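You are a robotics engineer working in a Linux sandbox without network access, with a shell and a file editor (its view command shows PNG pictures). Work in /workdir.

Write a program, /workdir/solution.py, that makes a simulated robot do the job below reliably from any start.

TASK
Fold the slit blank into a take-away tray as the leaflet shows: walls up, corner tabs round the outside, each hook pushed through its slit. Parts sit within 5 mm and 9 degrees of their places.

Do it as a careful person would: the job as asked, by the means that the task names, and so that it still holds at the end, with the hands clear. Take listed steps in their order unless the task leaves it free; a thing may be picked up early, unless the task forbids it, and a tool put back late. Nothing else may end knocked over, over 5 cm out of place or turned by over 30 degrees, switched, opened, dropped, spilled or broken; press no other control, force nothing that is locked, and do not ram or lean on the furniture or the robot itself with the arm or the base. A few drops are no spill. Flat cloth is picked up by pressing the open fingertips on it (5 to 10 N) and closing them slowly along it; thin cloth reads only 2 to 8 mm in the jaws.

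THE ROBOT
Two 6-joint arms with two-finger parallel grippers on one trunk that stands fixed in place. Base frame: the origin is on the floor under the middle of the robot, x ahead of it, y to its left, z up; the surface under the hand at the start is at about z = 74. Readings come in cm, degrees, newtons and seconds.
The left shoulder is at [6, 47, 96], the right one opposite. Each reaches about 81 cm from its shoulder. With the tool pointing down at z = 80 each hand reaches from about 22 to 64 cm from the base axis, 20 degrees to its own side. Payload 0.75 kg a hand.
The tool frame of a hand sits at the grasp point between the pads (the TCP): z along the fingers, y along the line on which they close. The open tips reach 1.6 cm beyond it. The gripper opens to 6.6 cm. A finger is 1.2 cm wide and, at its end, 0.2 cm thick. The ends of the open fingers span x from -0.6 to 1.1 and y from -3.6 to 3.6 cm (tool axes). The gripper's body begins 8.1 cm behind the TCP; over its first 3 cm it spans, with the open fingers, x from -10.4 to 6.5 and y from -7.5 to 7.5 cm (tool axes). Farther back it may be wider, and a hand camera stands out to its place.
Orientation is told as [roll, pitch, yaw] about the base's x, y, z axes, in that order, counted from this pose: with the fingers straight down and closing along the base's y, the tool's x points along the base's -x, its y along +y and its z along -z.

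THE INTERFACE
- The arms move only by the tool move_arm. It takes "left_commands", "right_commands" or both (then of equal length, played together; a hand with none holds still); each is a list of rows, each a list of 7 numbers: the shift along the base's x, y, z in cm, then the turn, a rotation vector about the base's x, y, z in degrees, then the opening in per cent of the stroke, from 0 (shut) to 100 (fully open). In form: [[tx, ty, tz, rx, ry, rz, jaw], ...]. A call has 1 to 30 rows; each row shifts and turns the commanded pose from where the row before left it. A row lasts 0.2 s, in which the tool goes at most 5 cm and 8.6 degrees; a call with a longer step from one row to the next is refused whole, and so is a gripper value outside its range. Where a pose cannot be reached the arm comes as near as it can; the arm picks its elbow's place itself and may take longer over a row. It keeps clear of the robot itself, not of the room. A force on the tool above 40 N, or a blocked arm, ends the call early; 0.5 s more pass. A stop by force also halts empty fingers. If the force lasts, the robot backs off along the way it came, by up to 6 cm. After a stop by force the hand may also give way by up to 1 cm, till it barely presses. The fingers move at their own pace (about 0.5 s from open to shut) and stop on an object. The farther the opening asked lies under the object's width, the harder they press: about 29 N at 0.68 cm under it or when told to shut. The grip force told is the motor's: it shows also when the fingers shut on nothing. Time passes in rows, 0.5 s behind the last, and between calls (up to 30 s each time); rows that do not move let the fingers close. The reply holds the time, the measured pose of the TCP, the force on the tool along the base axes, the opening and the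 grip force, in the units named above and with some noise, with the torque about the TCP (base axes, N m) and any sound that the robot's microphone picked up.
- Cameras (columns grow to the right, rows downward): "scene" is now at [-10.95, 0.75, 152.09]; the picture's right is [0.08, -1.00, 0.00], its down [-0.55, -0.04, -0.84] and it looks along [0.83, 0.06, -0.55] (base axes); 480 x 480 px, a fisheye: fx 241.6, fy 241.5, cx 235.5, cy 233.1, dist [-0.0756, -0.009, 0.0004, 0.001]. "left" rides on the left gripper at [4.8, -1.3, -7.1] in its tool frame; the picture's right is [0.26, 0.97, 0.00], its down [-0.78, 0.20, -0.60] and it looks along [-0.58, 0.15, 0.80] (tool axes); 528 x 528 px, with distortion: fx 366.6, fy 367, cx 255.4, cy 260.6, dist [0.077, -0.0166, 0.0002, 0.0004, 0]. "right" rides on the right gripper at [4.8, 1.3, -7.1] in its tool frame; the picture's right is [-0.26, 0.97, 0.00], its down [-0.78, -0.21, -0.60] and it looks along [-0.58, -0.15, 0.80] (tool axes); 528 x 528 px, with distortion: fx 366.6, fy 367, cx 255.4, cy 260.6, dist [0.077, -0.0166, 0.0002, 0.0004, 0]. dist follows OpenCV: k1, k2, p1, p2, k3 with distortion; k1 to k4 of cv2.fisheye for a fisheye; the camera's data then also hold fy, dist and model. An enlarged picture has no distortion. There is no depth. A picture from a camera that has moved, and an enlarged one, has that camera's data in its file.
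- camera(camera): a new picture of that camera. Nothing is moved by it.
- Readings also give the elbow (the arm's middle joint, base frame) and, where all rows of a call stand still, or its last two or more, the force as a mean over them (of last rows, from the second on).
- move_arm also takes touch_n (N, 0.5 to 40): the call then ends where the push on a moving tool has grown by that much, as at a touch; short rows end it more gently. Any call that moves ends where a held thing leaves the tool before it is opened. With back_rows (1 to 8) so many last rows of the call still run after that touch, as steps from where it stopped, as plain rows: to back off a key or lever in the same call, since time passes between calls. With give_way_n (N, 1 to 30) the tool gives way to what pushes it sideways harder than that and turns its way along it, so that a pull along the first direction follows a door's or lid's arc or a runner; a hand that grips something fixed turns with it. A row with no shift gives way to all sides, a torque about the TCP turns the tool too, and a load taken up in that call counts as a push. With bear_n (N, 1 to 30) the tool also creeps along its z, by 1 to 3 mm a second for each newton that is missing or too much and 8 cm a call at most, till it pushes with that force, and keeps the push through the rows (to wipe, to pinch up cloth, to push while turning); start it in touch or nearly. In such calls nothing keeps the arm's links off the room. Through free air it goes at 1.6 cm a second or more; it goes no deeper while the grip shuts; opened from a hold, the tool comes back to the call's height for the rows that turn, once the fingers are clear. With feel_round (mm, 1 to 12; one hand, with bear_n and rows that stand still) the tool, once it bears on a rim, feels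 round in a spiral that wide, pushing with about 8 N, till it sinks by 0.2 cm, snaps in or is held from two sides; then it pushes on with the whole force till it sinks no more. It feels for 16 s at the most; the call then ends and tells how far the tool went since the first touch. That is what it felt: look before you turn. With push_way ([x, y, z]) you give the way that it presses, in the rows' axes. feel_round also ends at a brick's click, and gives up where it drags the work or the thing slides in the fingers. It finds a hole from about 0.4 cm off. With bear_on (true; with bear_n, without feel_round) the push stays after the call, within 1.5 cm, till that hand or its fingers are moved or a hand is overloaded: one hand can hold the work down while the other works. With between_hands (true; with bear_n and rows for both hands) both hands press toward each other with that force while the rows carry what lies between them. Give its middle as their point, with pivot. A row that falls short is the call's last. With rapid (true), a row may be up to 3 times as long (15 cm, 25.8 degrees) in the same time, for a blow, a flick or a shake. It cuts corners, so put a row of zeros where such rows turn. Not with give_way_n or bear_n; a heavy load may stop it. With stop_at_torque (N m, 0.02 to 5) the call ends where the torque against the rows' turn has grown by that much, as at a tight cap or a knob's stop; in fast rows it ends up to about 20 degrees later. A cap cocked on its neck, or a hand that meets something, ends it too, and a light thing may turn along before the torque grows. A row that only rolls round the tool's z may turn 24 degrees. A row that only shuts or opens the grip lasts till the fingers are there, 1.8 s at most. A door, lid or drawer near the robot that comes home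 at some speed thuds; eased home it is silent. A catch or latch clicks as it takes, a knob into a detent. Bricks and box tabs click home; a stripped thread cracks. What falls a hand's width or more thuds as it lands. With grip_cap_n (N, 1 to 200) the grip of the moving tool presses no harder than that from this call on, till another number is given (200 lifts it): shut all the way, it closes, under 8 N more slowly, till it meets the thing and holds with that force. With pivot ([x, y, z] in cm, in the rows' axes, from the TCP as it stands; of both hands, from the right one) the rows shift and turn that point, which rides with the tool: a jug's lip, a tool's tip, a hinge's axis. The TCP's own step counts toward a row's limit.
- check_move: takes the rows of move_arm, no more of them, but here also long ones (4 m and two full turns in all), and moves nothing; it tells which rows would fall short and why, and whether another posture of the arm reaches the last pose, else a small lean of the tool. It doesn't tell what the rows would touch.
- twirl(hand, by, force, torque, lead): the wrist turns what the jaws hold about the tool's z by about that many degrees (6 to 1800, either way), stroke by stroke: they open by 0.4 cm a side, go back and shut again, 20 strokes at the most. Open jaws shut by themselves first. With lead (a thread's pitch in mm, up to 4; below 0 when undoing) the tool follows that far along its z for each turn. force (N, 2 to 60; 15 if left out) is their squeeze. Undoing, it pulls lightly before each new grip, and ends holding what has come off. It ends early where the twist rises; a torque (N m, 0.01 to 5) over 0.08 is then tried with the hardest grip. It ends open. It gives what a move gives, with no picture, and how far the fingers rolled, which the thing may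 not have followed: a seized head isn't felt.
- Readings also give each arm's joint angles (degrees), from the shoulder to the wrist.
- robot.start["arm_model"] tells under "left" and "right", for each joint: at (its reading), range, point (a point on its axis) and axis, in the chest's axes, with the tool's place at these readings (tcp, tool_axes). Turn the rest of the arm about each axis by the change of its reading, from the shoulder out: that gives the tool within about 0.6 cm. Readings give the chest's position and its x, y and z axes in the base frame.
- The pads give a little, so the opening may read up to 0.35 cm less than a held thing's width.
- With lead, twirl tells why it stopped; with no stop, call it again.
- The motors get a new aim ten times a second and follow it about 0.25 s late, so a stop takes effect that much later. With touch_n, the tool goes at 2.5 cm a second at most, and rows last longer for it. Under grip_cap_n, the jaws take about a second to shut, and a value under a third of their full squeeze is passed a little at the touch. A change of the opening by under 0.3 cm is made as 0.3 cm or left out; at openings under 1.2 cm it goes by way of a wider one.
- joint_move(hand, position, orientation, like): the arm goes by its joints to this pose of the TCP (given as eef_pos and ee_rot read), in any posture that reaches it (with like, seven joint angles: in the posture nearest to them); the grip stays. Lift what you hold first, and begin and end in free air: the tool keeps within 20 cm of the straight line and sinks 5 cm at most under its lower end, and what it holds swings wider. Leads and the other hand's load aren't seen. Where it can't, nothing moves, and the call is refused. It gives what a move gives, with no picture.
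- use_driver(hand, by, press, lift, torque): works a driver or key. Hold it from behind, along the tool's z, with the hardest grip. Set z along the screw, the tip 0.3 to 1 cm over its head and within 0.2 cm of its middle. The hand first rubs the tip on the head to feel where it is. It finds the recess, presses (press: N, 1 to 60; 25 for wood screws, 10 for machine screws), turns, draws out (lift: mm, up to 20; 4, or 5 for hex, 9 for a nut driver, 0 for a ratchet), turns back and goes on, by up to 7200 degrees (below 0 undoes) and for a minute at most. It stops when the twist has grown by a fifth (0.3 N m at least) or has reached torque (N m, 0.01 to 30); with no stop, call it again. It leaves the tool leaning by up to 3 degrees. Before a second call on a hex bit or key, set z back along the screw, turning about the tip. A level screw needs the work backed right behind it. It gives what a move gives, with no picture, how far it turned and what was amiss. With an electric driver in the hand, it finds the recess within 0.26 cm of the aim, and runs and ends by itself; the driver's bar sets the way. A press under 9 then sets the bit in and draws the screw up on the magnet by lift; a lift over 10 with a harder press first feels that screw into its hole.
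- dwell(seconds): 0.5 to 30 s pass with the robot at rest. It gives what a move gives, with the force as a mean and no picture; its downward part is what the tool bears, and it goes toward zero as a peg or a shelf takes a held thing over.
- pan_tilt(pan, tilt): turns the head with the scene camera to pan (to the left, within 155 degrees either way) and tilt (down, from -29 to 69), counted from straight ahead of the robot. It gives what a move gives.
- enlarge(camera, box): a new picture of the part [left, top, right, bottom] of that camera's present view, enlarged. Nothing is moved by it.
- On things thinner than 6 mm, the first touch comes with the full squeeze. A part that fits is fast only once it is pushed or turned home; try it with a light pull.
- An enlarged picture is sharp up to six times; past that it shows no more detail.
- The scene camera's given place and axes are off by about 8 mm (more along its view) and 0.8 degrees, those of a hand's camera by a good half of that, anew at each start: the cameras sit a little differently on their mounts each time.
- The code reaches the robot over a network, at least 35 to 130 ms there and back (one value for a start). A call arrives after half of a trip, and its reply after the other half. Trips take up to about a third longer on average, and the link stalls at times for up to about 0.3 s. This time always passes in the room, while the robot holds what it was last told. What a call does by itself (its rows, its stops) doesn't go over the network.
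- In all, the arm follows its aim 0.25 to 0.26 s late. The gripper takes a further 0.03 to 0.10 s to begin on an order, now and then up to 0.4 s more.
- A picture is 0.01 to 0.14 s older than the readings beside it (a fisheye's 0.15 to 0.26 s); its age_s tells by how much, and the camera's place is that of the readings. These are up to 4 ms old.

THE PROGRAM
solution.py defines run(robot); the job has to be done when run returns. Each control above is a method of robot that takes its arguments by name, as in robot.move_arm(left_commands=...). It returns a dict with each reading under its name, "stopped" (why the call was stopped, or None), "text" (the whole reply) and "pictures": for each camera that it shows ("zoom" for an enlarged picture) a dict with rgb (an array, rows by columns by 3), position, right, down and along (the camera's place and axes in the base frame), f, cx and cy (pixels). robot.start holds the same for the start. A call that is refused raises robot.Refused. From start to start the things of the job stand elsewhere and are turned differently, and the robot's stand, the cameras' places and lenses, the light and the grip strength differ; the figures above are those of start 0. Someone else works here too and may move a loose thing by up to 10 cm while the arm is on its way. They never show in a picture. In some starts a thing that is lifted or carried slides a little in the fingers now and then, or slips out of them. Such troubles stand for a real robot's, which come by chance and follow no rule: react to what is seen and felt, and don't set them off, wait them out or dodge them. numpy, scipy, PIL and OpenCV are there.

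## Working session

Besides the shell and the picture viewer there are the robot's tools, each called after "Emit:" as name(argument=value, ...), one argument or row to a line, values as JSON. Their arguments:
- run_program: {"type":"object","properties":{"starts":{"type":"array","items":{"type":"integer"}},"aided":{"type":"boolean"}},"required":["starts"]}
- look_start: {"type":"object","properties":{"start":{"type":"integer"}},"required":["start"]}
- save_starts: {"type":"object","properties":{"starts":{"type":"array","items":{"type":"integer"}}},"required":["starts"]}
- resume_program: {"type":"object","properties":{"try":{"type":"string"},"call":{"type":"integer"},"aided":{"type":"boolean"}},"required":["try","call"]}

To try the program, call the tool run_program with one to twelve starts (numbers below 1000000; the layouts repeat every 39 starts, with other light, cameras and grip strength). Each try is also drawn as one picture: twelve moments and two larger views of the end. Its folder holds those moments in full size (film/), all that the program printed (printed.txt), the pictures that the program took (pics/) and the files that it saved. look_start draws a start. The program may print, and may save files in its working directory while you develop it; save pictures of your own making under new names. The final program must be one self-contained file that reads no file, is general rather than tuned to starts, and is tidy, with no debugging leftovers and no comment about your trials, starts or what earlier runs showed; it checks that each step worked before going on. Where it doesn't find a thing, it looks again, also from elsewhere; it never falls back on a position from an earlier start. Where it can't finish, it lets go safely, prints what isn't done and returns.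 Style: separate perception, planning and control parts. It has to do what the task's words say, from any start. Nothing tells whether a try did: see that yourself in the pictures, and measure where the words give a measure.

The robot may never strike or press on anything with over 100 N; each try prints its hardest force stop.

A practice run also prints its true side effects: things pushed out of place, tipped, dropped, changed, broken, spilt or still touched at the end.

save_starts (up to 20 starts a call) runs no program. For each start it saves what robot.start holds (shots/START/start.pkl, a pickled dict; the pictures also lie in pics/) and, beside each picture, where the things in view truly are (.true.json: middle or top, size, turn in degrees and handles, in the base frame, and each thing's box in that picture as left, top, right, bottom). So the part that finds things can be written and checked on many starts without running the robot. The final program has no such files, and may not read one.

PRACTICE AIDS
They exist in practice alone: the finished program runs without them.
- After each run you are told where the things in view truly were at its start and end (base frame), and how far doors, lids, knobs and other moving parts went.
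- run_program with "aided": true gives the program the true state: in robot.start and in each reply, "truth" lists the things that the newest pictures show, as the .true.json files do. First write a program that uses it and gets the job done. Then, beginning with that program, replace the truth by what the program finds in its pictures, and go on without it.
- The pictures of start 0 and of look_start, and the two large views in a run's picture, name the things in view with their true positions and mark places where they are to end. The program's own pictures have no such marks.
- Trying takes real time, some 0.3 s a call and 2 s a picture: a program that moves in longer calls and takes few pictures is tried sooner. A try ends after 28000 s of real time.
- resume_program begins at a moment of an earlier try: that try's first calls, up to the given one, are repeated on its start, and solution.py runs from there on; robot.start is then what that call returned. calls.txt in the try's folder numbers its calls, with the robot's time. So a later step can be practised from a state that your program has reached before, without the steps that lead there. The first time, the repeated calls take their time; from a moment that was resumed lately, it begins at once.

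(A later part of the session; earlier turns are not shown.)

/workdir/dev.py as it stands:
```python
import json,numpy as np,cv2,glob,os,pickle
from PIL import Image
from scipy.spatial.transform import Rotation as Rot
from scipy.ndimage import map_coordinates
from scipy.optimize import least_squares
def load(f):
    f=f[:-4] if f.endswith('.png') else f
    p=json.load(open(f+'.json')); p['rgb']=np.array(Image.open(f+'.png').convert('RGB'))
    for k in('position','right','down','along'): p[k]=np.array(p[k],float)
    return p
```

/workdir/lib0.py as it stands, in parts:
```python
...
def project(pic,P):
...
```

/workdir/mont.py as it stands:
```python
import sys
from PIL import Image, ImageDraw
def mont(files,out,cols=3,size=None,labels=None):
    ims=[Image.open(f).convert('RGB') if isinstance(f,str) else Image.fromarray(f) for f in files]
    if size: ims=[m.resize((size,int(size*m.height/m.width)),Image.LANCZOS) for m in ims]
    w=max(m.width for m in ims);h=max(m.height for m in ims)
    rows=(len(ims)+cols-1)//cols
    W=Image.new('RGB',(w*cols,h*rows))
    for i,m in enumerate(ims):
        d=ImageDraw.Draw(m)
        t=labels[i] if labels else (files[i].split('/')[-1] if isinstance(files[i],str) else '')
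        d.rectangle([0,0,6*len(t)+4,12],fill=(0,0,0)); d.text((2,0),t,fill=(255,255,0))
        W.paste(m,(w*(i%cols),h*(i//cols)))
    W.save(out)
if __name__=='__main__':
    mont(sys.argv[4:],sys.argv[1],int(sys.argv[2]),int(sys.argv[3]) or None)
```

```bash
cd /workdir; head -105 runs/008_start11/printed.txt | sed 's/, /,/g; s/ None//' | cut -c1-130 | awk 'NR<11 || 1' | cut -d'[' -f1-4
```

```text
left cmd [33. 30. 86.] [0. 0. 0.] err [-0.17  0.11  0.08] 
right cmd [ 35. -28.  86.] [0. 0. 0.] err [-0.22  0.22  0.65] 
100 None ['stopped','text','taken','pictures']
70 None ['stopped','text','taken','pictures']
40 None ['stopped','text','taken','pictures']
20 None ['stopped','text','taken','pictures']
8 None ['stopped','text','taken','pictures']
right cmd [ 35. -28.  80.] [0. 0. 0.] err [-0.36  0.11  0.58] 
dwell 19.8 [34.65,-27.88,80.53] [0.6,-0.5,-0.2] [2.0,0.4,2.8] 
dwell 20.9 [34.65,-27.88,80.53] [0.6,-0.5,-0.2] [0.9,0.6,4.1] 
dwell 22.0 [34.65,-27.88,80.53] [0.6,-0.5,-0.2] [1.7,0.4,4.8] 
0+1 22.8 [34.61,-27.92,80.38] [0.5,-0.3,-0.2] [-1.5,-0.9,2.3] 
0+1 23.7 [34.63,-28.0,80.32] [0.4,-0.3,-0.2] [-5.3,-3.1,1.2] 
0+1 24.5 [34.71,-28.12,80.24] [0.3,-0.1,-0.3] [-7.3,-4.1,1.9] 
0+1 25.3 [34.85,-28.13,80.26] [0.4,-0.2,-0.3] [-8.0,-4.3,1.1] 
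0+1 26.1 [34.95,-28.1,80.25] [0.4,-0.2,-0.3] [-6.0,-4.7,1.6] 
0+1 27.0 [35.05,-28.2,80.21] [0.3,-0.1,-0.3] [-6.9,-3.9,1.4] 
0-1 27.8 [35.1,-28.17,80.23] [0.4,-0.2,-0.3] [-4.3,-2.4,0.8] 
0-1 28.6 [35.1,-28.17,80.23] [0.4,-0.2,-0.3] [-3.6,-3.0,0.8] 
0-1 29.4 [35.1,-28.17,80.23] [0.4,-0.2,-0.3] [0.5,-0.4,1.7] 
0-1 30.3 [35.1,-28.17,80.23] [0.4,-0.2,-0.3] [4.2,2.5,1.1] 
0-1 31.1 [35.1,-28.17,80.23] [0.4,-0.2,-0.3] [4.8,2.7,0.1] 
0-1 31.9 [35.02,-28.14,80.19] [0.3,-0.1,-0.4] [4.6,2.6,-0.1] 
0-1 32.8 [34.79,-28.24,80.09] [0.2,0.1,-0.4] [6.9,3.0,-0.5] 
0-1 33.6 [34.67,-28.28,80.03] [0.1,0.2,-0.4] [7.4,4.3,-3.7] 
0-1 34.4 [34.52,-28.27,79.95] [0.0,0.4,-0.3] [7.3,3.5,-4.3] 
0-1 35.2 [34.36,-28.32,79.87] [-0.1,0.5,-0.3] [8.6,4.4,-4.9] 
0+1 36.1 [34.34,-28.29,79.87] [-0.1,0.5,-0.3] [6.7,4.0,-4.4] 
0+1 36.9 [34.34,-28.29,79.86] [-0.1,0.5,-0.3] [2.6,0.6,-6.3] 
0+1 37.7 [34.34,-28.29,79.87] [-0.1,0.5,-0.3] [-2.4,-1.5,-3.3] 
0+1 38.5 [34.34,-28.29,79.87] [-0.1,0.5,-0.3] [-3.0,-2.1,-2.2] 
1+1 39.4 [34.45,-28.2,79.93] [0.1,0.3,-0.3] [-3.7,-3.0,-3.2] 
1+1 40.2 [34.45,-28.18,79.94] [0.1,0.3,-0.3] [-2.9,-3.7,-2.2] 
1+1 41.0 [34.44,-28.15,79.94] [0.1,0.3,-0.3] [-3.0,-2.1,-2.7] 
1+1 41.9 [34.51,-28.04,80.0] [0.2,0.2,-0.3] [-4.4,-2.5,-1.7] 
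1+1 42.7 [34.56,-27.8,80.1] [0.3,0.0,-0.3] [-5.7,-4.8,0.1] 
1+1 43.5 [34.65,-27.72,80.14] [0.3,-0.1,-0.3] [-5.8,-3.7,0.5] 
1-1 44.3 [34.63,-27.72,80.14] [0.3,-0.1,-0.3] [-2.1,-1.7,-1.3] 
1-1 45.2 [34.63,-27.72,80.14] [0.3,-0.1,-0.3] [-2.3,-1.4,-0.9] 
1-1 46.0 [34.63,-27.72,80.14] [0.3,-0.1,-0.3] [1.7,0.1,-0.6] 
1-1 46.8 [34.66,-27.76,80.14] [0.3,-0.1,-0.2] [1.7,2.9,-1.6] 
1-1 47.6 [34.71,-27.83,80.17] [0.3,-0.1,-0.2] [5.1,4.3,-1.1] 
1-1 48.5 [34.67,-28.01,80.1] [0.2,0.1,-0.2] [5.7,4.8,-1.8] 
1-1 49.3 [34.65,-28.15,80.04] [0.1,0.2,-0.2] [6.5,3.8,-3.8] 
1-1 50.1 [34.65,-28.2,80.03] [0.1,0.2,-0.2] [6.7,5.0,-4.5] 
1-1 51.0 [34.68,-28.38,80.01] [0.1,0.3,-0.2] [5.8,4.2,-3.1] 
1-1 51.8 [34.64,-28.48,79.97] [0.0,0.4,-0.3] [7.1,4.2,-3.7] 
1+1 52.6 [34.65,-28.48,79.97] [0.0,0.4,-0.2] [5.8,3.0,-2.4] 
1+1 53.4 [34.65,-28.48,79.97] [0.0,0.4,-0.2] [2.8,1.6,-2.8] 
1+1 54.2 [34.64,-28.47,79.97] [0.0,0.4,-0.4] [3.8,2.2,-2.3] 
1+1 55.1 [34.58,-28.38,79.95] [0.0,0.4,-0.3] [-1.1,-1.1,-1.9] 
2+1 55.9 [34.58,-28.38,79.95] [0.0,0.4,-0.4] [-1.5,-2.2,-2.3] 
2+1 56.7 [34.52,-28.34,79.96] [0.0,0.4,-0.3] [0.8,0.7,-6.1] 
2+1 57.5 [34.46,-28.39,79.96] [-0.1,0.6,-0.3] [1.5,2.0,-6.1] 
2+1 58.4 [34.46,-28.39,79.96] [-0.1,0.6,-0.3] [2.2,0.6,-7.3] 
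2+1 59.2 [34.41,-28.41,80.11] [-0.2,0.7,-0.3] [1.0,0.2,-8.0] 
2+1 60.0 [34.41,-28.41,80.11] [-0.2,0.7,-0.3] [1.2,0.2,-6.2] 
2-1 60.9 [34.41,-28.41,80.11] [-0.2,0.7,-0.3] [2.0,0.9,-6.4] 
2-1 61.7 [34.4,-28.41,80.11] [-0.2,0.7,-0.3] [-1.2,-1.2,-3.8] 
2-1 62.5 [34.41,-28.41,80.11] [-0.2,0.7,-0.3] [-1.6,-1.8,-4.7] 
2-1 63.3 [34.46,-28.38,80.12] [-0.1,0.5,-0.3] [1.3,0.4,-1.5] 
2-1 64.2 [34.46,-28.37,80.12] [-0.1,0.5,-0.3] [1.2,1.2,-1.6] 
2-1 65.0 [34.53,-28.3,80.11] [0.1,0.3,-0.3] [-3.3,-2.0,1.1] 
2-1 65.8 [34.53,-28.3,80.11] [0.1,0.3,-0.3] [-2.8,-0.7,0.4] 
2-1 66.6 [34.6,-28.25,80.09] [0.2,0.1,-0.3] [-2.4,-1.0,1.0] 
2-1 67.5 [34.68,-28.19,80.08] [0.3,-0.1,-0.3] [-2.8,-2.7,3.3] 
2-1 68.3 [34.71,-28.17,80.06] [0.4,-0.2,-0.3] [-1.7,-1.4,3.7] 
2+1 69.1 [34.69,-28.18,80.03] [0.4,-0.2,-0.3] [-1.4,-1.8,2.3] 
2+1 69.9 [34.71,-28.2,80.0] [0.4,-0.2,-0.3] [-2.8,-2.5,0.7] 
2+1 70.8 [34.69,-28.21,80.0] [0.3,-0.1,-0.3] [-2.4,-1.5,-1.7] 
2+1 71.6 [34.64,-28.23,80.02] [0.2,0.0,-0.3] [-2.1,-1.8,-0.8] 
3+1 72.4 [34.54,-28.16,80.01] [0.8,0.5,0.1] [1.8,0.8,-2.2] 
3+1 73.2 [34.67,-28.14,79.95] [1.8,0.7,0.1] [6.5,4.3,-2.8] 
3+1 74.0 [34.62,-28.13,79.85] [3.0,0.6,0.3] [7.4,4.7,-4.5] 
3+1 74.9 [34.67,-28.15,79.84] [3.8,0.8,0.0] [7.7,6.0,-3.7] 
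3-1 75.7 [34.73,-28.27,79.82] [3.4,0.6,-0.2] [4.4,1.4,-5.0] 
3-1 76.5 [34.56,-28.35,79.82] [2.3,0.6,-0.2] [-1.4,-1.7,-4.2] 
3-1 77.4 [34.55,-28.45,79.91] [1.2,0.6,-0.1] [-5.1,-2.2,-2.0] 
3-1 78.2 [34.53,-28.39,80.05] [0.4,0.5,-0.1] [-3.8,-3.2,-2.2] 
3-1 79.0 [34.64,-28.35,80.25] [-0.6,0.3,-0.4] [-5.9,-5.0,1.2] 
3-1 79.9 [34.67,-28.37,80.28] [-1.5,0.0,-0.1] [-6.8,-4.3,1.1] 
3-1 80.8 [34.66,-28.36,80.22] [-2.4,-0.1,-0.3] [-7.2,-5.4,1.1] 
3-1 81.6 [34.71,-28.29,80.23] [-3.7,-0.1,0.1] [-6.4,-4.1,0.0] 
3+1 82.6 [34.68,-28.1,80.23] [-2.8,0.3,0.0] [0.5,0.8,1.7] 
3+1 83.5 [34.83,-27.97,80.21] [-2.1,0.1,0.1] [3.2,2.9,0.4] 
3+1 84.3 [34.7,-28.08,79.93] [-1.2,0.3,0.1] [6.5,5.2,-2.7] 
3+1 85.1 [34.6,-28.09,79.82] [-0.4,0.6,0.1] [7.5,5.6,-4.7] 
5+1 85.9 [34.6,-28.09,79.82] [-0.2,0.6,0.9] [7.1,4.2,-3.8] 
5+1 86.8 [34.59,-28.09,79.82] [-0.1,0.7,2.2] [6.0,4.9,-4.2] 
5+1 87.6 [34.61,-28.09,79.85] [0.0,0.7,3.0] [6.8,4.9,-5.2] 
5+1 88.4 [34.6,-28.16,79.8] [0.1,0.8,4.2] [8.0,4.6,-4.4] 
5-1 89.2 [34.69,-28.21,79.82] [0.0,0.5,3.1] [6.9,5.0,-5.4] 
5-1 90.1 [34.67,-28.23,79.86] [0.0,0.5,2.2] [3.7,2.0,-4.5] 
5-1 90.9 [34.61,-28.24,79.85] [0.1,0.5,1.4] [6.9,5.7,-4.7] 
5-1 91.7 [34.6,-28.22,79.85] [0.1,0.6,0.2] [4.5,2.9,-3.2] 
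5-1 92.5 [34.62,-28.2,79.85] [0.2,0.5,-0.7] [2.0,1.0,-3.4] 
5-1 93.4 [34.58,-28.22,79.85] [0.1,0.6,-1.6] [1.6,2.2,-3.9] 
5-1 94.2 [34.57,-28.29,79.85] [-0.1,0.6,-3.0] [5.5,3.1,-3.8] 
5-1 95.0 [34.59,-28.26,79.85] [0.0,0.6,-3.8] [4.3,3.6,-3.2] 
5+1 95.8 [34.58,-28.23,79.85] [0.0,0.6,-3.3] [5.2,3.1,-4.0] 
5+1 96.8 [34.57,-28.29,79.85] [-0.1,0.6,-2.4] [2.2,-0.5,-2.4] 
5+1 97.6 [34.65,-28.22,79.85] [0.1,0.4,-1.2] [4.7,3.1,-2.6] 
5+1 98.4 [34.65,-28.22,79.85] [0.1,0.4,-0.2] [0.1,0.7,-3.2] 
77 99.7 [35.03,-27.97,77.67] [0.5,-0.3,-0.2] [2.1,2.3,4.4] 
76.8 100.5 [34.99,-28.01,77.41] [0.4,-0.1,-0.2] [0.7,1.0,3.1] 
```

```bash
cd /workdir; cat > f2.py <<'E'
from dev import *
from lib0 import project
import scipy.sparse as sp
def orth(A):
    u,_,v=np.linalg.svd(A);return u@v
CAM={'left':(np.array([4.79,-1.26,-7.05]),orth(np.array([[0.255,0.967,0],[-0.776,0.205,-0.596],[-0.576,0.153,0.803]]))),
     'right':(np.array([4.76,1.19,-7.01]),orth(np.array([[-0.257,0.966,0.001],[-0.776,-0.206,-0.596],[-0.576,-0.154,0.803]])))}
def cam(p,h,x):
    c,A=CAM[h];A=A@Rot.from_rotvec(np.radians(x[3:6])).as_matrix().T
    return dict(p,position=c+x[:3],right=A[0],down=A[1],along=A[2])
# x0,x1,gap offset,th,zt,a1,b1,a4,b4
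g0=np.array([-.3,.75,-.15,.2,1.6,.36,.36,.33,.08])
def model(g,op):
    P=[];T=[];S=[]
    for s in(1,-1):
        y=op/2+g[2]
        A=np.array([g[0],s*(y+g[3]),g[4]]);B=np.array([g[0],s*y,g[4]]);C=np.array([g[1],s*y,g[4]])
        A2=A+np.array([-g[5],s*g[6],-1])*3.0;C2=C+np.array([g[7],s*g[8],-1])*3.0
        for a,b,n in((A2,A,16),(A,B,2),(B,C,10),(C,C2,16)):
            t=np.linspace(*((.35,.65) if n==2 else (.12,.88) if n==10 else (.04,.96)),n)[:,None]
            P.append(a+t*(b-a));T.append(np.tile((b-a)/np.linalg.norm(b-a)*s,(n,1)))
    return np.vstack(P),np.vstack(T)
def normals(c,P,T):
    uv=project(c,P);t=project(c,P+T*.01)-uv;t/=np.linalg.norm(t,axis=1)[:,None]
    return uv,np.c_[-t[:,1],t[:,0]]
def search(G,uv,n,rng):
    s=np.arange(-rng,rng+.01,.5);X=uv[:,None]+s[None,:,None]*n[:,None]
    I=map_coordinates(G,[X[...,1],X[...,0]],order=1,cval=np.nan)
    D=I[:,4:]-I[:,:-4];D[~np.isfinite(D)]=0
    k=np.clip(D.argmax(1),1,D.shape[1]-2);r=np.arange(len(k));a,b,c=D[r,k-1],D[r,k],D[r,k+1]
    return uv+(s[k+2]+.5*np.clip(.5*(a-c)/(a-2*b+c-1e-9),-1,1))[:,None]*n,b>12
V=[]
for s in range(39):
    for h in('left','right'): V.append(dict(h=h,ps=[(load(f'shots/{s}/pics/000_{h}'),6.6)]))
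for h in('left','right'):
    fs=sorted(glob.glob(f'runs/008_start11/pics/*_{h}.png'))[1:]
    V.append(dict(h=h,ps=[(load(f),6.6*j) for f,j in zip(fs[:4],(1,.7,.4,.2))]))
for v in V:
    v['G']=[cv2.GaussianBlur(p['rgb'].astype(np.float32).mean(2),(0,0),.6) for p,_ in v['ps']]
    P,T=model(g0,6.6);best=None;G=np.minimum(cv2.GaussianBlur(v['G'][0],(0,0),2),90)
    for dz in np.arange(-.9,.91,.3):
        uv,n=normals(cam(v['ps'][0][0],v['h'],np.array([0,0,dz,0,0,0])),P,T)
        for dx in np.arange(-1,1.01,.1):
          for dy in np.arange(-1,1.01,.1):
            x=np.array([dx,dy,dz,0,0,0]);uv=project(cam(v['ps'][0][0],v['h'],x),P)
            a=np.clip(uv+n*4,0,527).astype(int);b=np.clip(uv-n*4,0,527).astype(int)
            sc=(G[a[:,1],a[:,0]]-G[b[:,1],b[:,0]]).mean()
            if best is None or sc>best[0]:best=(sc,x)
    v['x']=best[1]
g=g0.copy()
for rng in(14,8,5,4):
    M=[]
    for v in V:
        m=[]
        for (p,op),G in zip(v['ps'],v['G']):
            uv,n=normals(cam(p,v['h'],v['x']),*model(g,op));q,ok=search(G,uv,n,rng);m.append((q[ok],n[ok],ok))
        M.append(m)
    def res(z,parts=False):
        r=[(z[:9]-g0)*.5];mod={}
        for i,v in enumerate(V):
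            x=z[9+6*i:][:6];rr=[x[:3]/.27*.3,x[3:]/.27*.3]
            for (p,op),(q,n,ok) in zip(v['ps'],M[i]):
                if op not in mod: mod[op]=model(z[:9],op)[0]
                rr.append(((project(cam(p,v['h'],x),mod[op][ok])-q)*n).sum(1))
            r.append(np.concatenate(rr))
        return r if parts else np.concatenate(r)
    z=np.r_[g,np.concatenate([v['x'] for v in V])]
    L=np.cumsum([len(r) for r in res(z,True)]);S=sp.lil_matrix((L[-1],len(z)));S[:,:9]=1
    for i in range(len(V)):S[L[i]:L[i+1],9+6*i:15+6*i]=1
    for it in range(8):
        r0=res(z);w=1/(1+(r0/(rng/6))**2)
        from scipy.optimize._numdiff import approx_derivative
        J=approx_derivative(res,z,sparsity=S,abs_step=1e-4,method='2-point').toarray()
        z=z-np.linalg.solve((J.T*w)@J+1e-6*np.eye(len(z)),(J.T*w)@r0)
    g=z[:9]
    for i,v in enumerate(V):v['x']=z[9+6*i:][:6]
    print(g.round(3),np.median(abs(res(z))))
for h in('left','right'):
    X=np.array([v['x'] for v in V if v['h']==h]);print(h,X.mean(0).round(2),X.std(0).round(2),X[-1].round(2))
ims=[]
for v in [V[0],V[1],V[-1]]:
  for p,op in v['ps']:
    im=p['rgb'].copy()
    for u in project(cam(p,v['h'],v['x']),model(g,op)[0]):cv2.circle(im,(int(u[0]*16),int(u[1]*16)),14,(255,0,0),-1,cv2.LINE_AA,4)
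    ims.append(im)
from mont import mont;mont(ims,'m0.png',3)
E
time python3 f2.py
```

```text
[ 0.057  1.956 -0.189  0.159  0.696  0.243  0.336  0.06   0.07 ] 0.7128553518054588
[ 0.241  2.202 -0.206  0.09   0.032  0.367  0.465 -0.016  0.069] 0.38722901958649203
[ 0.34   2.305 -0.165  0.024 -0.047  0.475  0.57  -0.034  0.031] 0.20275305094839435
[ 0.505  2.407 -0.192 -0.03  -0.112  0.484  0.576 -0.08   0.025] 0.14658624522832986
left [ 0.1  -0.57  0.2  -0.91  0.36  0.32] [0.64 0.86 0.84 5.56 2.76 1.32] [ 0.1  -0.57  0.61  0.12 -0.41  0.75]
right [ 0.12  0.17 -0.04 -1.18  0.05  0.42] [0.7  0.71 0.63 3.05 1.3  1.94] [ 0.82  0.62  0.88  1.99 -3.92 -1.54]
real	0m25.834s
user	0m27.481s
sys	0m0.438s
```

View /workdir/m0.png

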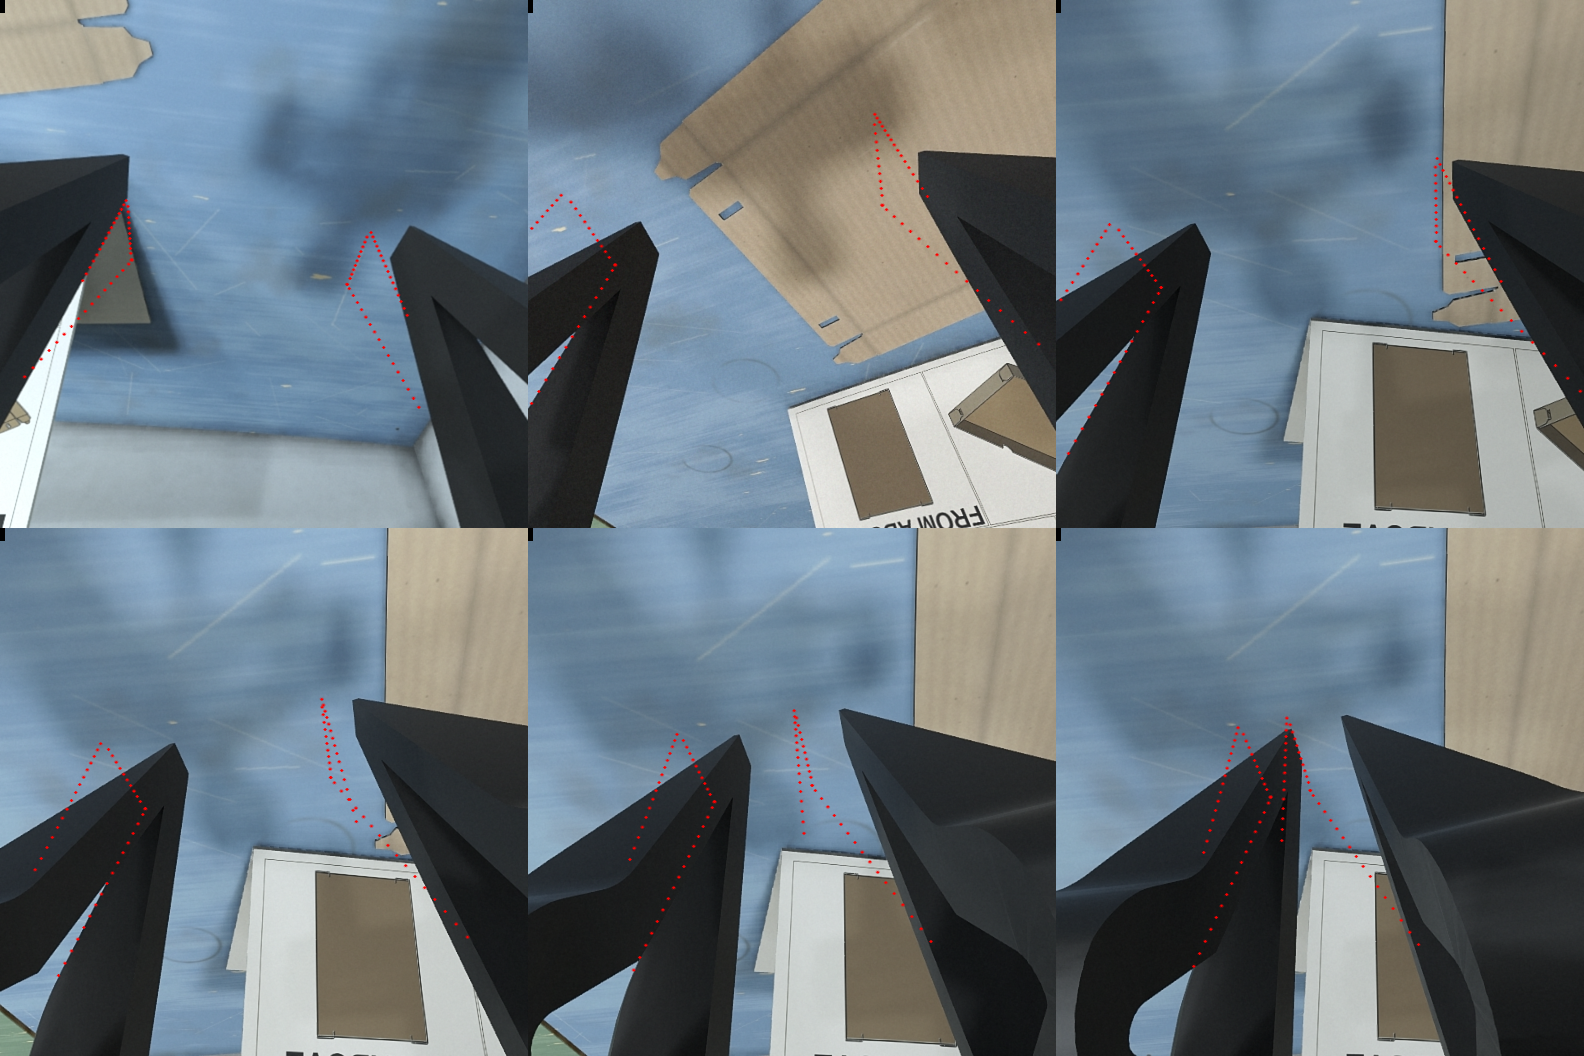

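```bash
cd /workdir; python3 - <<'E'
s=open('f2.py').read()
s=s.replace("g0=np.array([-.3,.75,-.15,.2,1.6,.36,.36,.33,.08])","g0=np.array([.75,-.35,-.15,.15,1.6,.30,.36,.33,.08])")
s=s.replace("A2=A+np.array([-g[5],s*g[6],-1])*3.0;C2=C+np.array([g[7],s*g[8],-1])*3.0","A2=A+np.array([g[5],s*g[6],-1])*2.5;C2=C+np.array([-g[7],s*g[8],-1])*3.0")
s=s.replace("np.linalg.norm(b-a)*s,(n,1))","np.linalg.norm(b-a)*s,(n,1))")
open('f2.py','w').write(s)
E
time python3 f2.py
```

```text
[ 0.949 -0.043 -0.022  0.194  1.574  0.191  0.45   0.365  0.1  ] 0.1514339684346957
[ 0.926 -0.069 -0.025  0.161  1.529  0.2    0.435  0.352  0.095] 0.09482259562364392
[ 0.919 -0.075 -0.025  0.162  1.522  0.2    0.433  0.351  0.094] 0.08426085771611301
[ 0.915 -0.08  -0.025  0.161  1.524  0.2    0.433  0.35   0.094] 0.08212470991302029
left [-0.04  0.04 -0.01 -0.01 -0.05 -0.15] [0.4  0.25 0.43 0.29 0.27 0.26] [ 0.05  0.05 -0.12  0.67 -0.66 -0.02]
right [-0.02  0.12  0.04  0.05  0.01  0.01] [0.46 0.27 0.53 0.29 0.24 0.29] [ 0.2  -0.18  0.14  0.24 -0.01 -0.05]
real	0m26.119s
user	0m29.458s
sys	0m0.431s
```

View /workdir/m0.png

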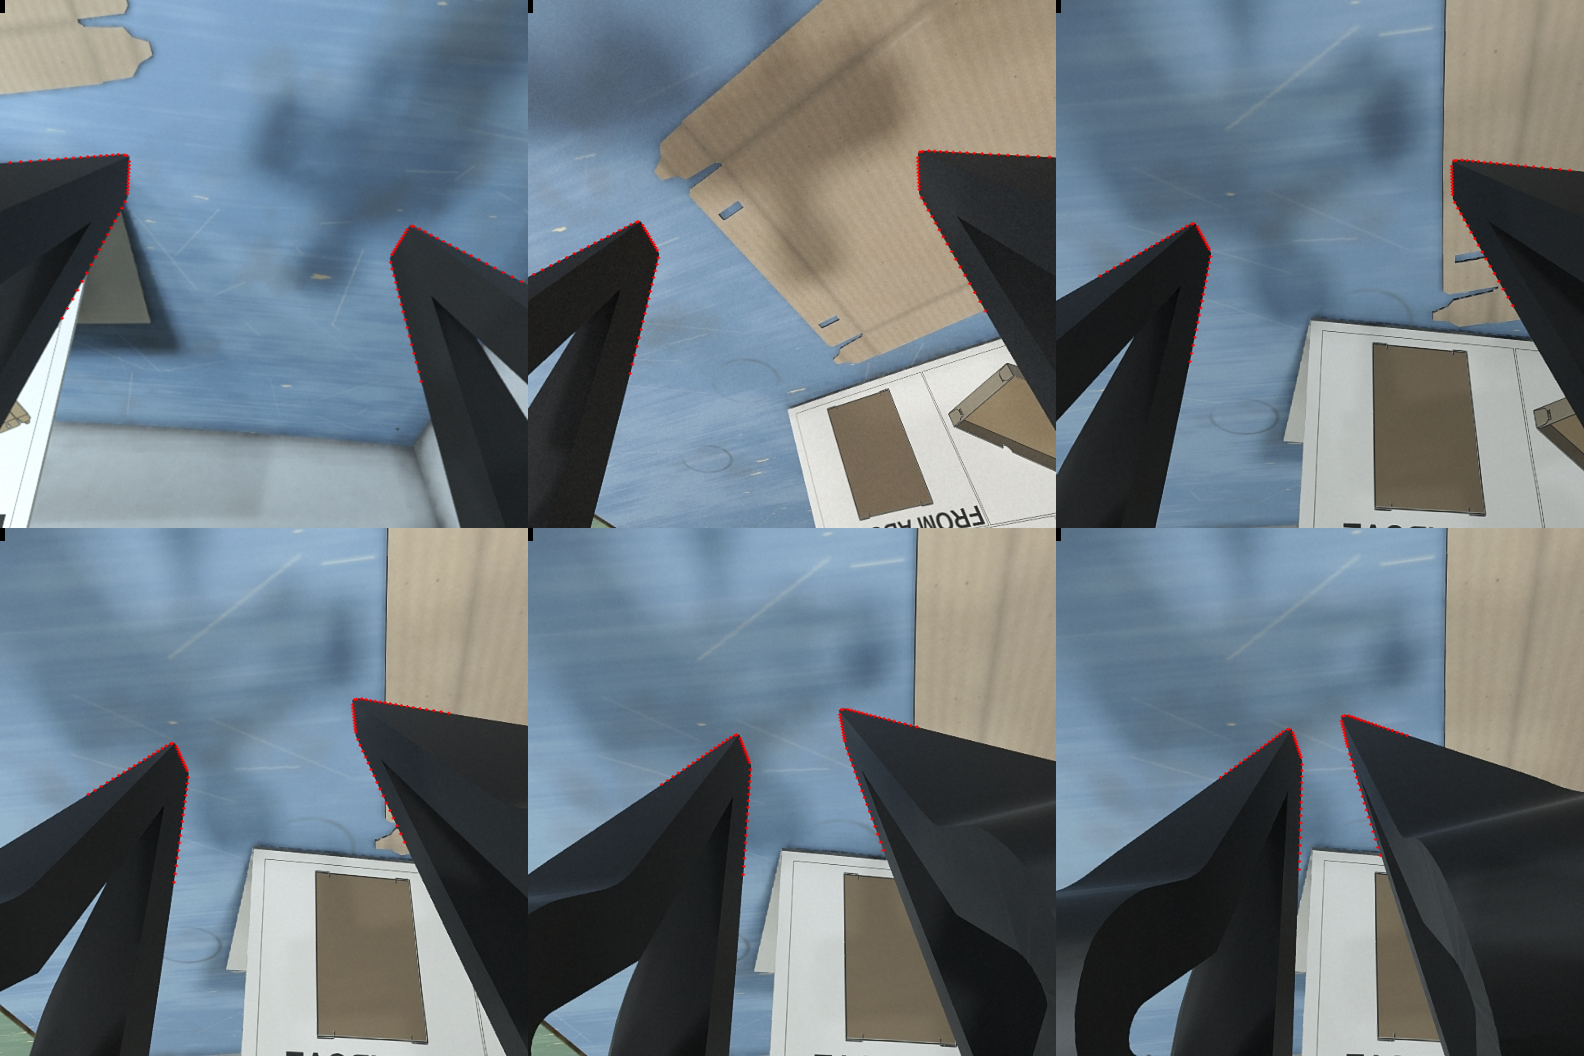

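```bash
cd /workdir; mkdir -p src; cat > src/a_geom.py <<'E'
import numpy as np
import cv2
from scipy.ndimage import map_coordinates
from scipy.spatial.transform import Rotation

HANDS = ("left", "right")
UP = np.array([0.0, 0.0, 1.0])


# ---------------------------------------------------------------- geometry

def vec(*values):
    return np.array(values, float)


def unit(v):
    return np.asarray(v, float) / np.linalg.norm(v)


def turn(axis, degrees):
    return cv2.Rodrigues(unit(axis) * np.radians(degrees))[0]


def from_rotvec(degrees):
    return cv2.Rodrigues(np.radians(np.asarray(degrees, float)))[0]


def to_rotvec(R):
    return Rotation.from_matrix(R).as_rotvec(degrees=True)


def pose(R=None, p=(0, 0, 0)):
    T = np.eye(4)
    if R is not None:
        T[:3, :3] = R
    T[:3, 3] = p
    return T


def inverse(T):
    return pose(T[:3, :3].T, -T[:3, :3].T @ T[:3, 3])


def apply(T, points):
    return np.asarray(points, float) @ T[:3, :3].T + T[:3, 3]


def about(point, axis, degrees):
    """The turn about a line, as a pose."""
    R = turn(axis, degrees)
    return pose(R, point - R @ point)


def difference(A, B):
    """Shift (cm) and turn (degrees) that take pose B to pose A."""
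    return np.r_[A[:3, 3] - B[:3, 3], to_rotvec(A[:3, :3] @ B[:3, :3].T)]


def nudged(T, step):
    return pose(from_rotvec(step[3:]) @ T[:3, :3], T[:3, 3] + step[:3])


def between(A, B, share):
    return nudged(A, difference(B, A) * share)


def wrap(degrees, period=360.0):
    return (degrees + period / 2) % period - period / 2


# ---------------------------------------------------------------- the robot's build

TOOL_DOWN = np.diag([-1.0, 1.0, -1.0])
STROKE = 6.6
TIP = vec(0.42, 0.0, 1.55)          # middle of the shut fingertips, tool frame
TIP_HALF_WIDTH, TIP_THICKNESS = 0.5, 0.16


def read_pose(reply, hand):
    R = Rotation.from_euler("xyz", reply[hand + "_ee_rot"], degrees=True).as_matrix()
    return pose(R @ TOOL_DOWN, reply[hand + "_eef_pos"])


class Kinematics:
    """One arm: waist, shoulder, elbow and a three-joint wrist."""
    UPPER, OFFSET, FOREARM, HAND = 30.0, 6.0, 30.0, 20.0
    FLANGE = np.array([[0.0, 0, 1], [0, 1, 0], [-1, 0, 0]])

    def __init__(self, start, hand):
        model = start["arm_model"][hand]
        self.shoulder = vec(*model["point"][1]) + vec(0, 0, round(start["chest position"][2], 1))
        self.sense = np.sign(model["axis"][0][2])
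        self.limits = np.delete(np.array(model["range"]), 2, axis=0)

    def chain(self, q):
        """Tool pose, and a point and the axis of each joint."""
        x, y = vec(1, 0, 0), vec(0, 1, 0)
        waist = turn(UP, self.sense * q[0])
        upper = waist @ turn(y, q[1])
        elbow = self.shoulder + upper @ vec(self.OFFSET, 0, self.UPPER)
        fore = upper @ turn(y, q[2] - 90)
        wrist = elbow + fore[:, 0] * self.FOREARM
        rolled = fore @ turn(x, self.sense * q[3])
        hand = rolled @ turn(y, q[4])
        R = hand @ turn(x, self.sense * q[5]) @ self.FLANGE
        points = np.array([self.shoulder, self.shoulder, elbow, wrist, wrist, wrist])
        axes = np.array([self.sense * UP, waist[:, 1], waist[:, 1], self.sense * fore[:, 0],
                         rolled[:, 1], self.sense * hand[:, 0]])
        return pose(R, wrist + R[:, 2] * self.HAND), points, axes

    def forward(self, q):
        return self.chain(q)[0]

    def jacobian(self, q):
        """Shift (cm) and turn (degrees) of the tool for a degree of each joint."""
        T, points, axes = self.chain(q)
        return np.vstack([np.radians(np.cross(axes, T[:3, 3] - points)).T, axes.T])

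    def solve(self, T, near=None):
        """Joint angles with the elbow up, or None beyond the arm's length."""
        w = T[:3, 3] - T[:3, 2] * self.HAND - self.shoulder
        upper, reach = np.hypot(self.UPPER, self.OFFSET), np.linalg.norm(w)
        if reach >= upper + self.FOREARM:
            return None
        lean = np.degrees(np.arctan2(self.OFFSET, self.UPPER))
        bend = np.degrees(np.arccos((reach**2 - upper**2 - self.FOREARM**2) / (2 * upper * self.FOREARM)))
        rise = np.degrees(np.arccos((reach**2 + upper**2 - self.FOREARM**2) / (2 * upper * reach)))
        heading = np.degrees(np.arctan2(w[1], w[0]))
        q1 = np.degrees(np.arctan2(np.hypot(w[0], w[1]), w[2])) - rise - lean
        q2 = bend + lean
        W = (turn(UP, heading) @ turn((0, 1, 0), q1 + q2 - 90)).T @ T[:3, :3] @ self.FLANGE.T
        pitch = np.degrees(np.arccos(np.clip(W[0, 0], -1, 1)))
        roll = np.degrees(np.arctan2(W[1, 0], -W[2, 0]))
        spin = np.degrees(np.arctan2(W[0, 1], W[0, 2]))
        s = self.sense
        options = [vec(s * heading, q1, q2, s * roll, pitch, s * spin),
                   vec(s * heading, q1, q2, s * wrap(roll + 180), -pitch, s * wrap(spin + 180))]
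        if near is None:
            return options[0]
        for q in options:
            q[[3, 5]] = near[[3, 5]] + wrap(q[[3, 5]] - near[[3, 5]])
        return min(options, key=lambda q: np.abs(q - near).sum())

    def margin(self, q):
        """Degrees left to the nearest joint limit or to the stretched arm."""
        if q is None:
            return -90.0
        return min((q - self.limits[:, 0]).min(), (self.limits[:, 1] - q).min(), q[2] - 22.0)
E
cat > t1.py <<'E'
import pickle,sys
exec(open('src/a_geom.py').read())
for s in range(0,39,6):
    d=pickle.load(open(f'shots/{s}/start.pkl','rb'))
    for h in HANDS:
        K=Kinematics(d,h);q=np.delete(d['arm_model'][h]['at'],2);T=read_pose(d,h)
        print(difference(K.forward(q),T).round(2),(K.solve(T)-q).round(2),d['chest position'])
E
python3 t1.py
```

```text
[ 0.03  0.   -0.02  0.02  0.07 -0.08] [ 0.   -0.11  0.09  0.01 -0.05  0.08] [-0.01, 0.01, 95.99]
[ 0.01  0.02 -0.05 -0.03  0.04  0.05] [ 0.01 -0.1   0.09 -0.02 -0.03  0.07] [-0.01, 0.01, 95.99]
[ 0.05 -0.04 -0.02  0.04  0.07 -0.07] [ 0.   -0.17  0.16 -0.01 -0.07  0.07] [-0.01, -0.01, 95.98]
[ 0.03  0.03 -0.04 -0.03  0.09 -0.  ] [ 0.03 -0.15  0.17 -0.05 -0.09  0.02] [-0.01, -0.01, 95.98]
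[ 0.06 -0.01 -0.04  0.05  0.05 -0.07] [-0.01 -0.16  0.15  0.03 -0.05  0.05] [-0.0, -0.02, 96.0]
[ 0.01  0.04 -0.03 -0.02  0.01  0.07] [-0.01 -0.12  0.13  0.   -0.04  0.07] [-0.0, -0.02, 96.0]
[ 0.03 -0.05 -0.05  0.    0.07 -0.08] [-0.01 -0.16  0.13 -0.04 -0.03  0.08] [-0.02, 0.01, 96.0]
[ 0.02  0.02 -0.04 -0.01  0.08  0.07] [ 0.03 -0.09  0.07 -0.06 -0.03  0.1 ] [-0.02, 0.01, 96.0]
[ 0.02 -0.06 -0.02  0.02  0.05 -0.  ] [-0.02 -0.14  0.16 -0.02 -0.06 -0.02] [0.03, -0.0, 95.99]
[ 0.02  0.03 -0.04 -0.01  0.05  0.01] [ 0.01 -0.1   0.05 -0.03 -0.    0.01] [0.03, -0.0, 95.99]
[ 0.02 -0.04 -0.04  0.    0.02 -0.01] [-0.02 -0.11  0.1  -0.01 -0.01 -0.  ] [0.0, 0.01, 95.99]
[ 0.02  0.03 -0.03 -0.    0.09  0.06] [ 0.03 -0.12  0.12 -0.07 -0.06  0.1 ] [0.0, 0.01, 95.99]
[ 0.01 -0.03 -0.05  0.03  0.04 -0.01] [-0.02 -0.09  0.04  0.   -0.   -0.02] [0.0, -0.0, 96.0]
[ 0.02  0.05 -0.04 -0.03  0.06  0.1 ] [ 0.01 -0.15  0.14 -0.03 -0.04  0.11] [0.0, -0.0, 96.0]
```

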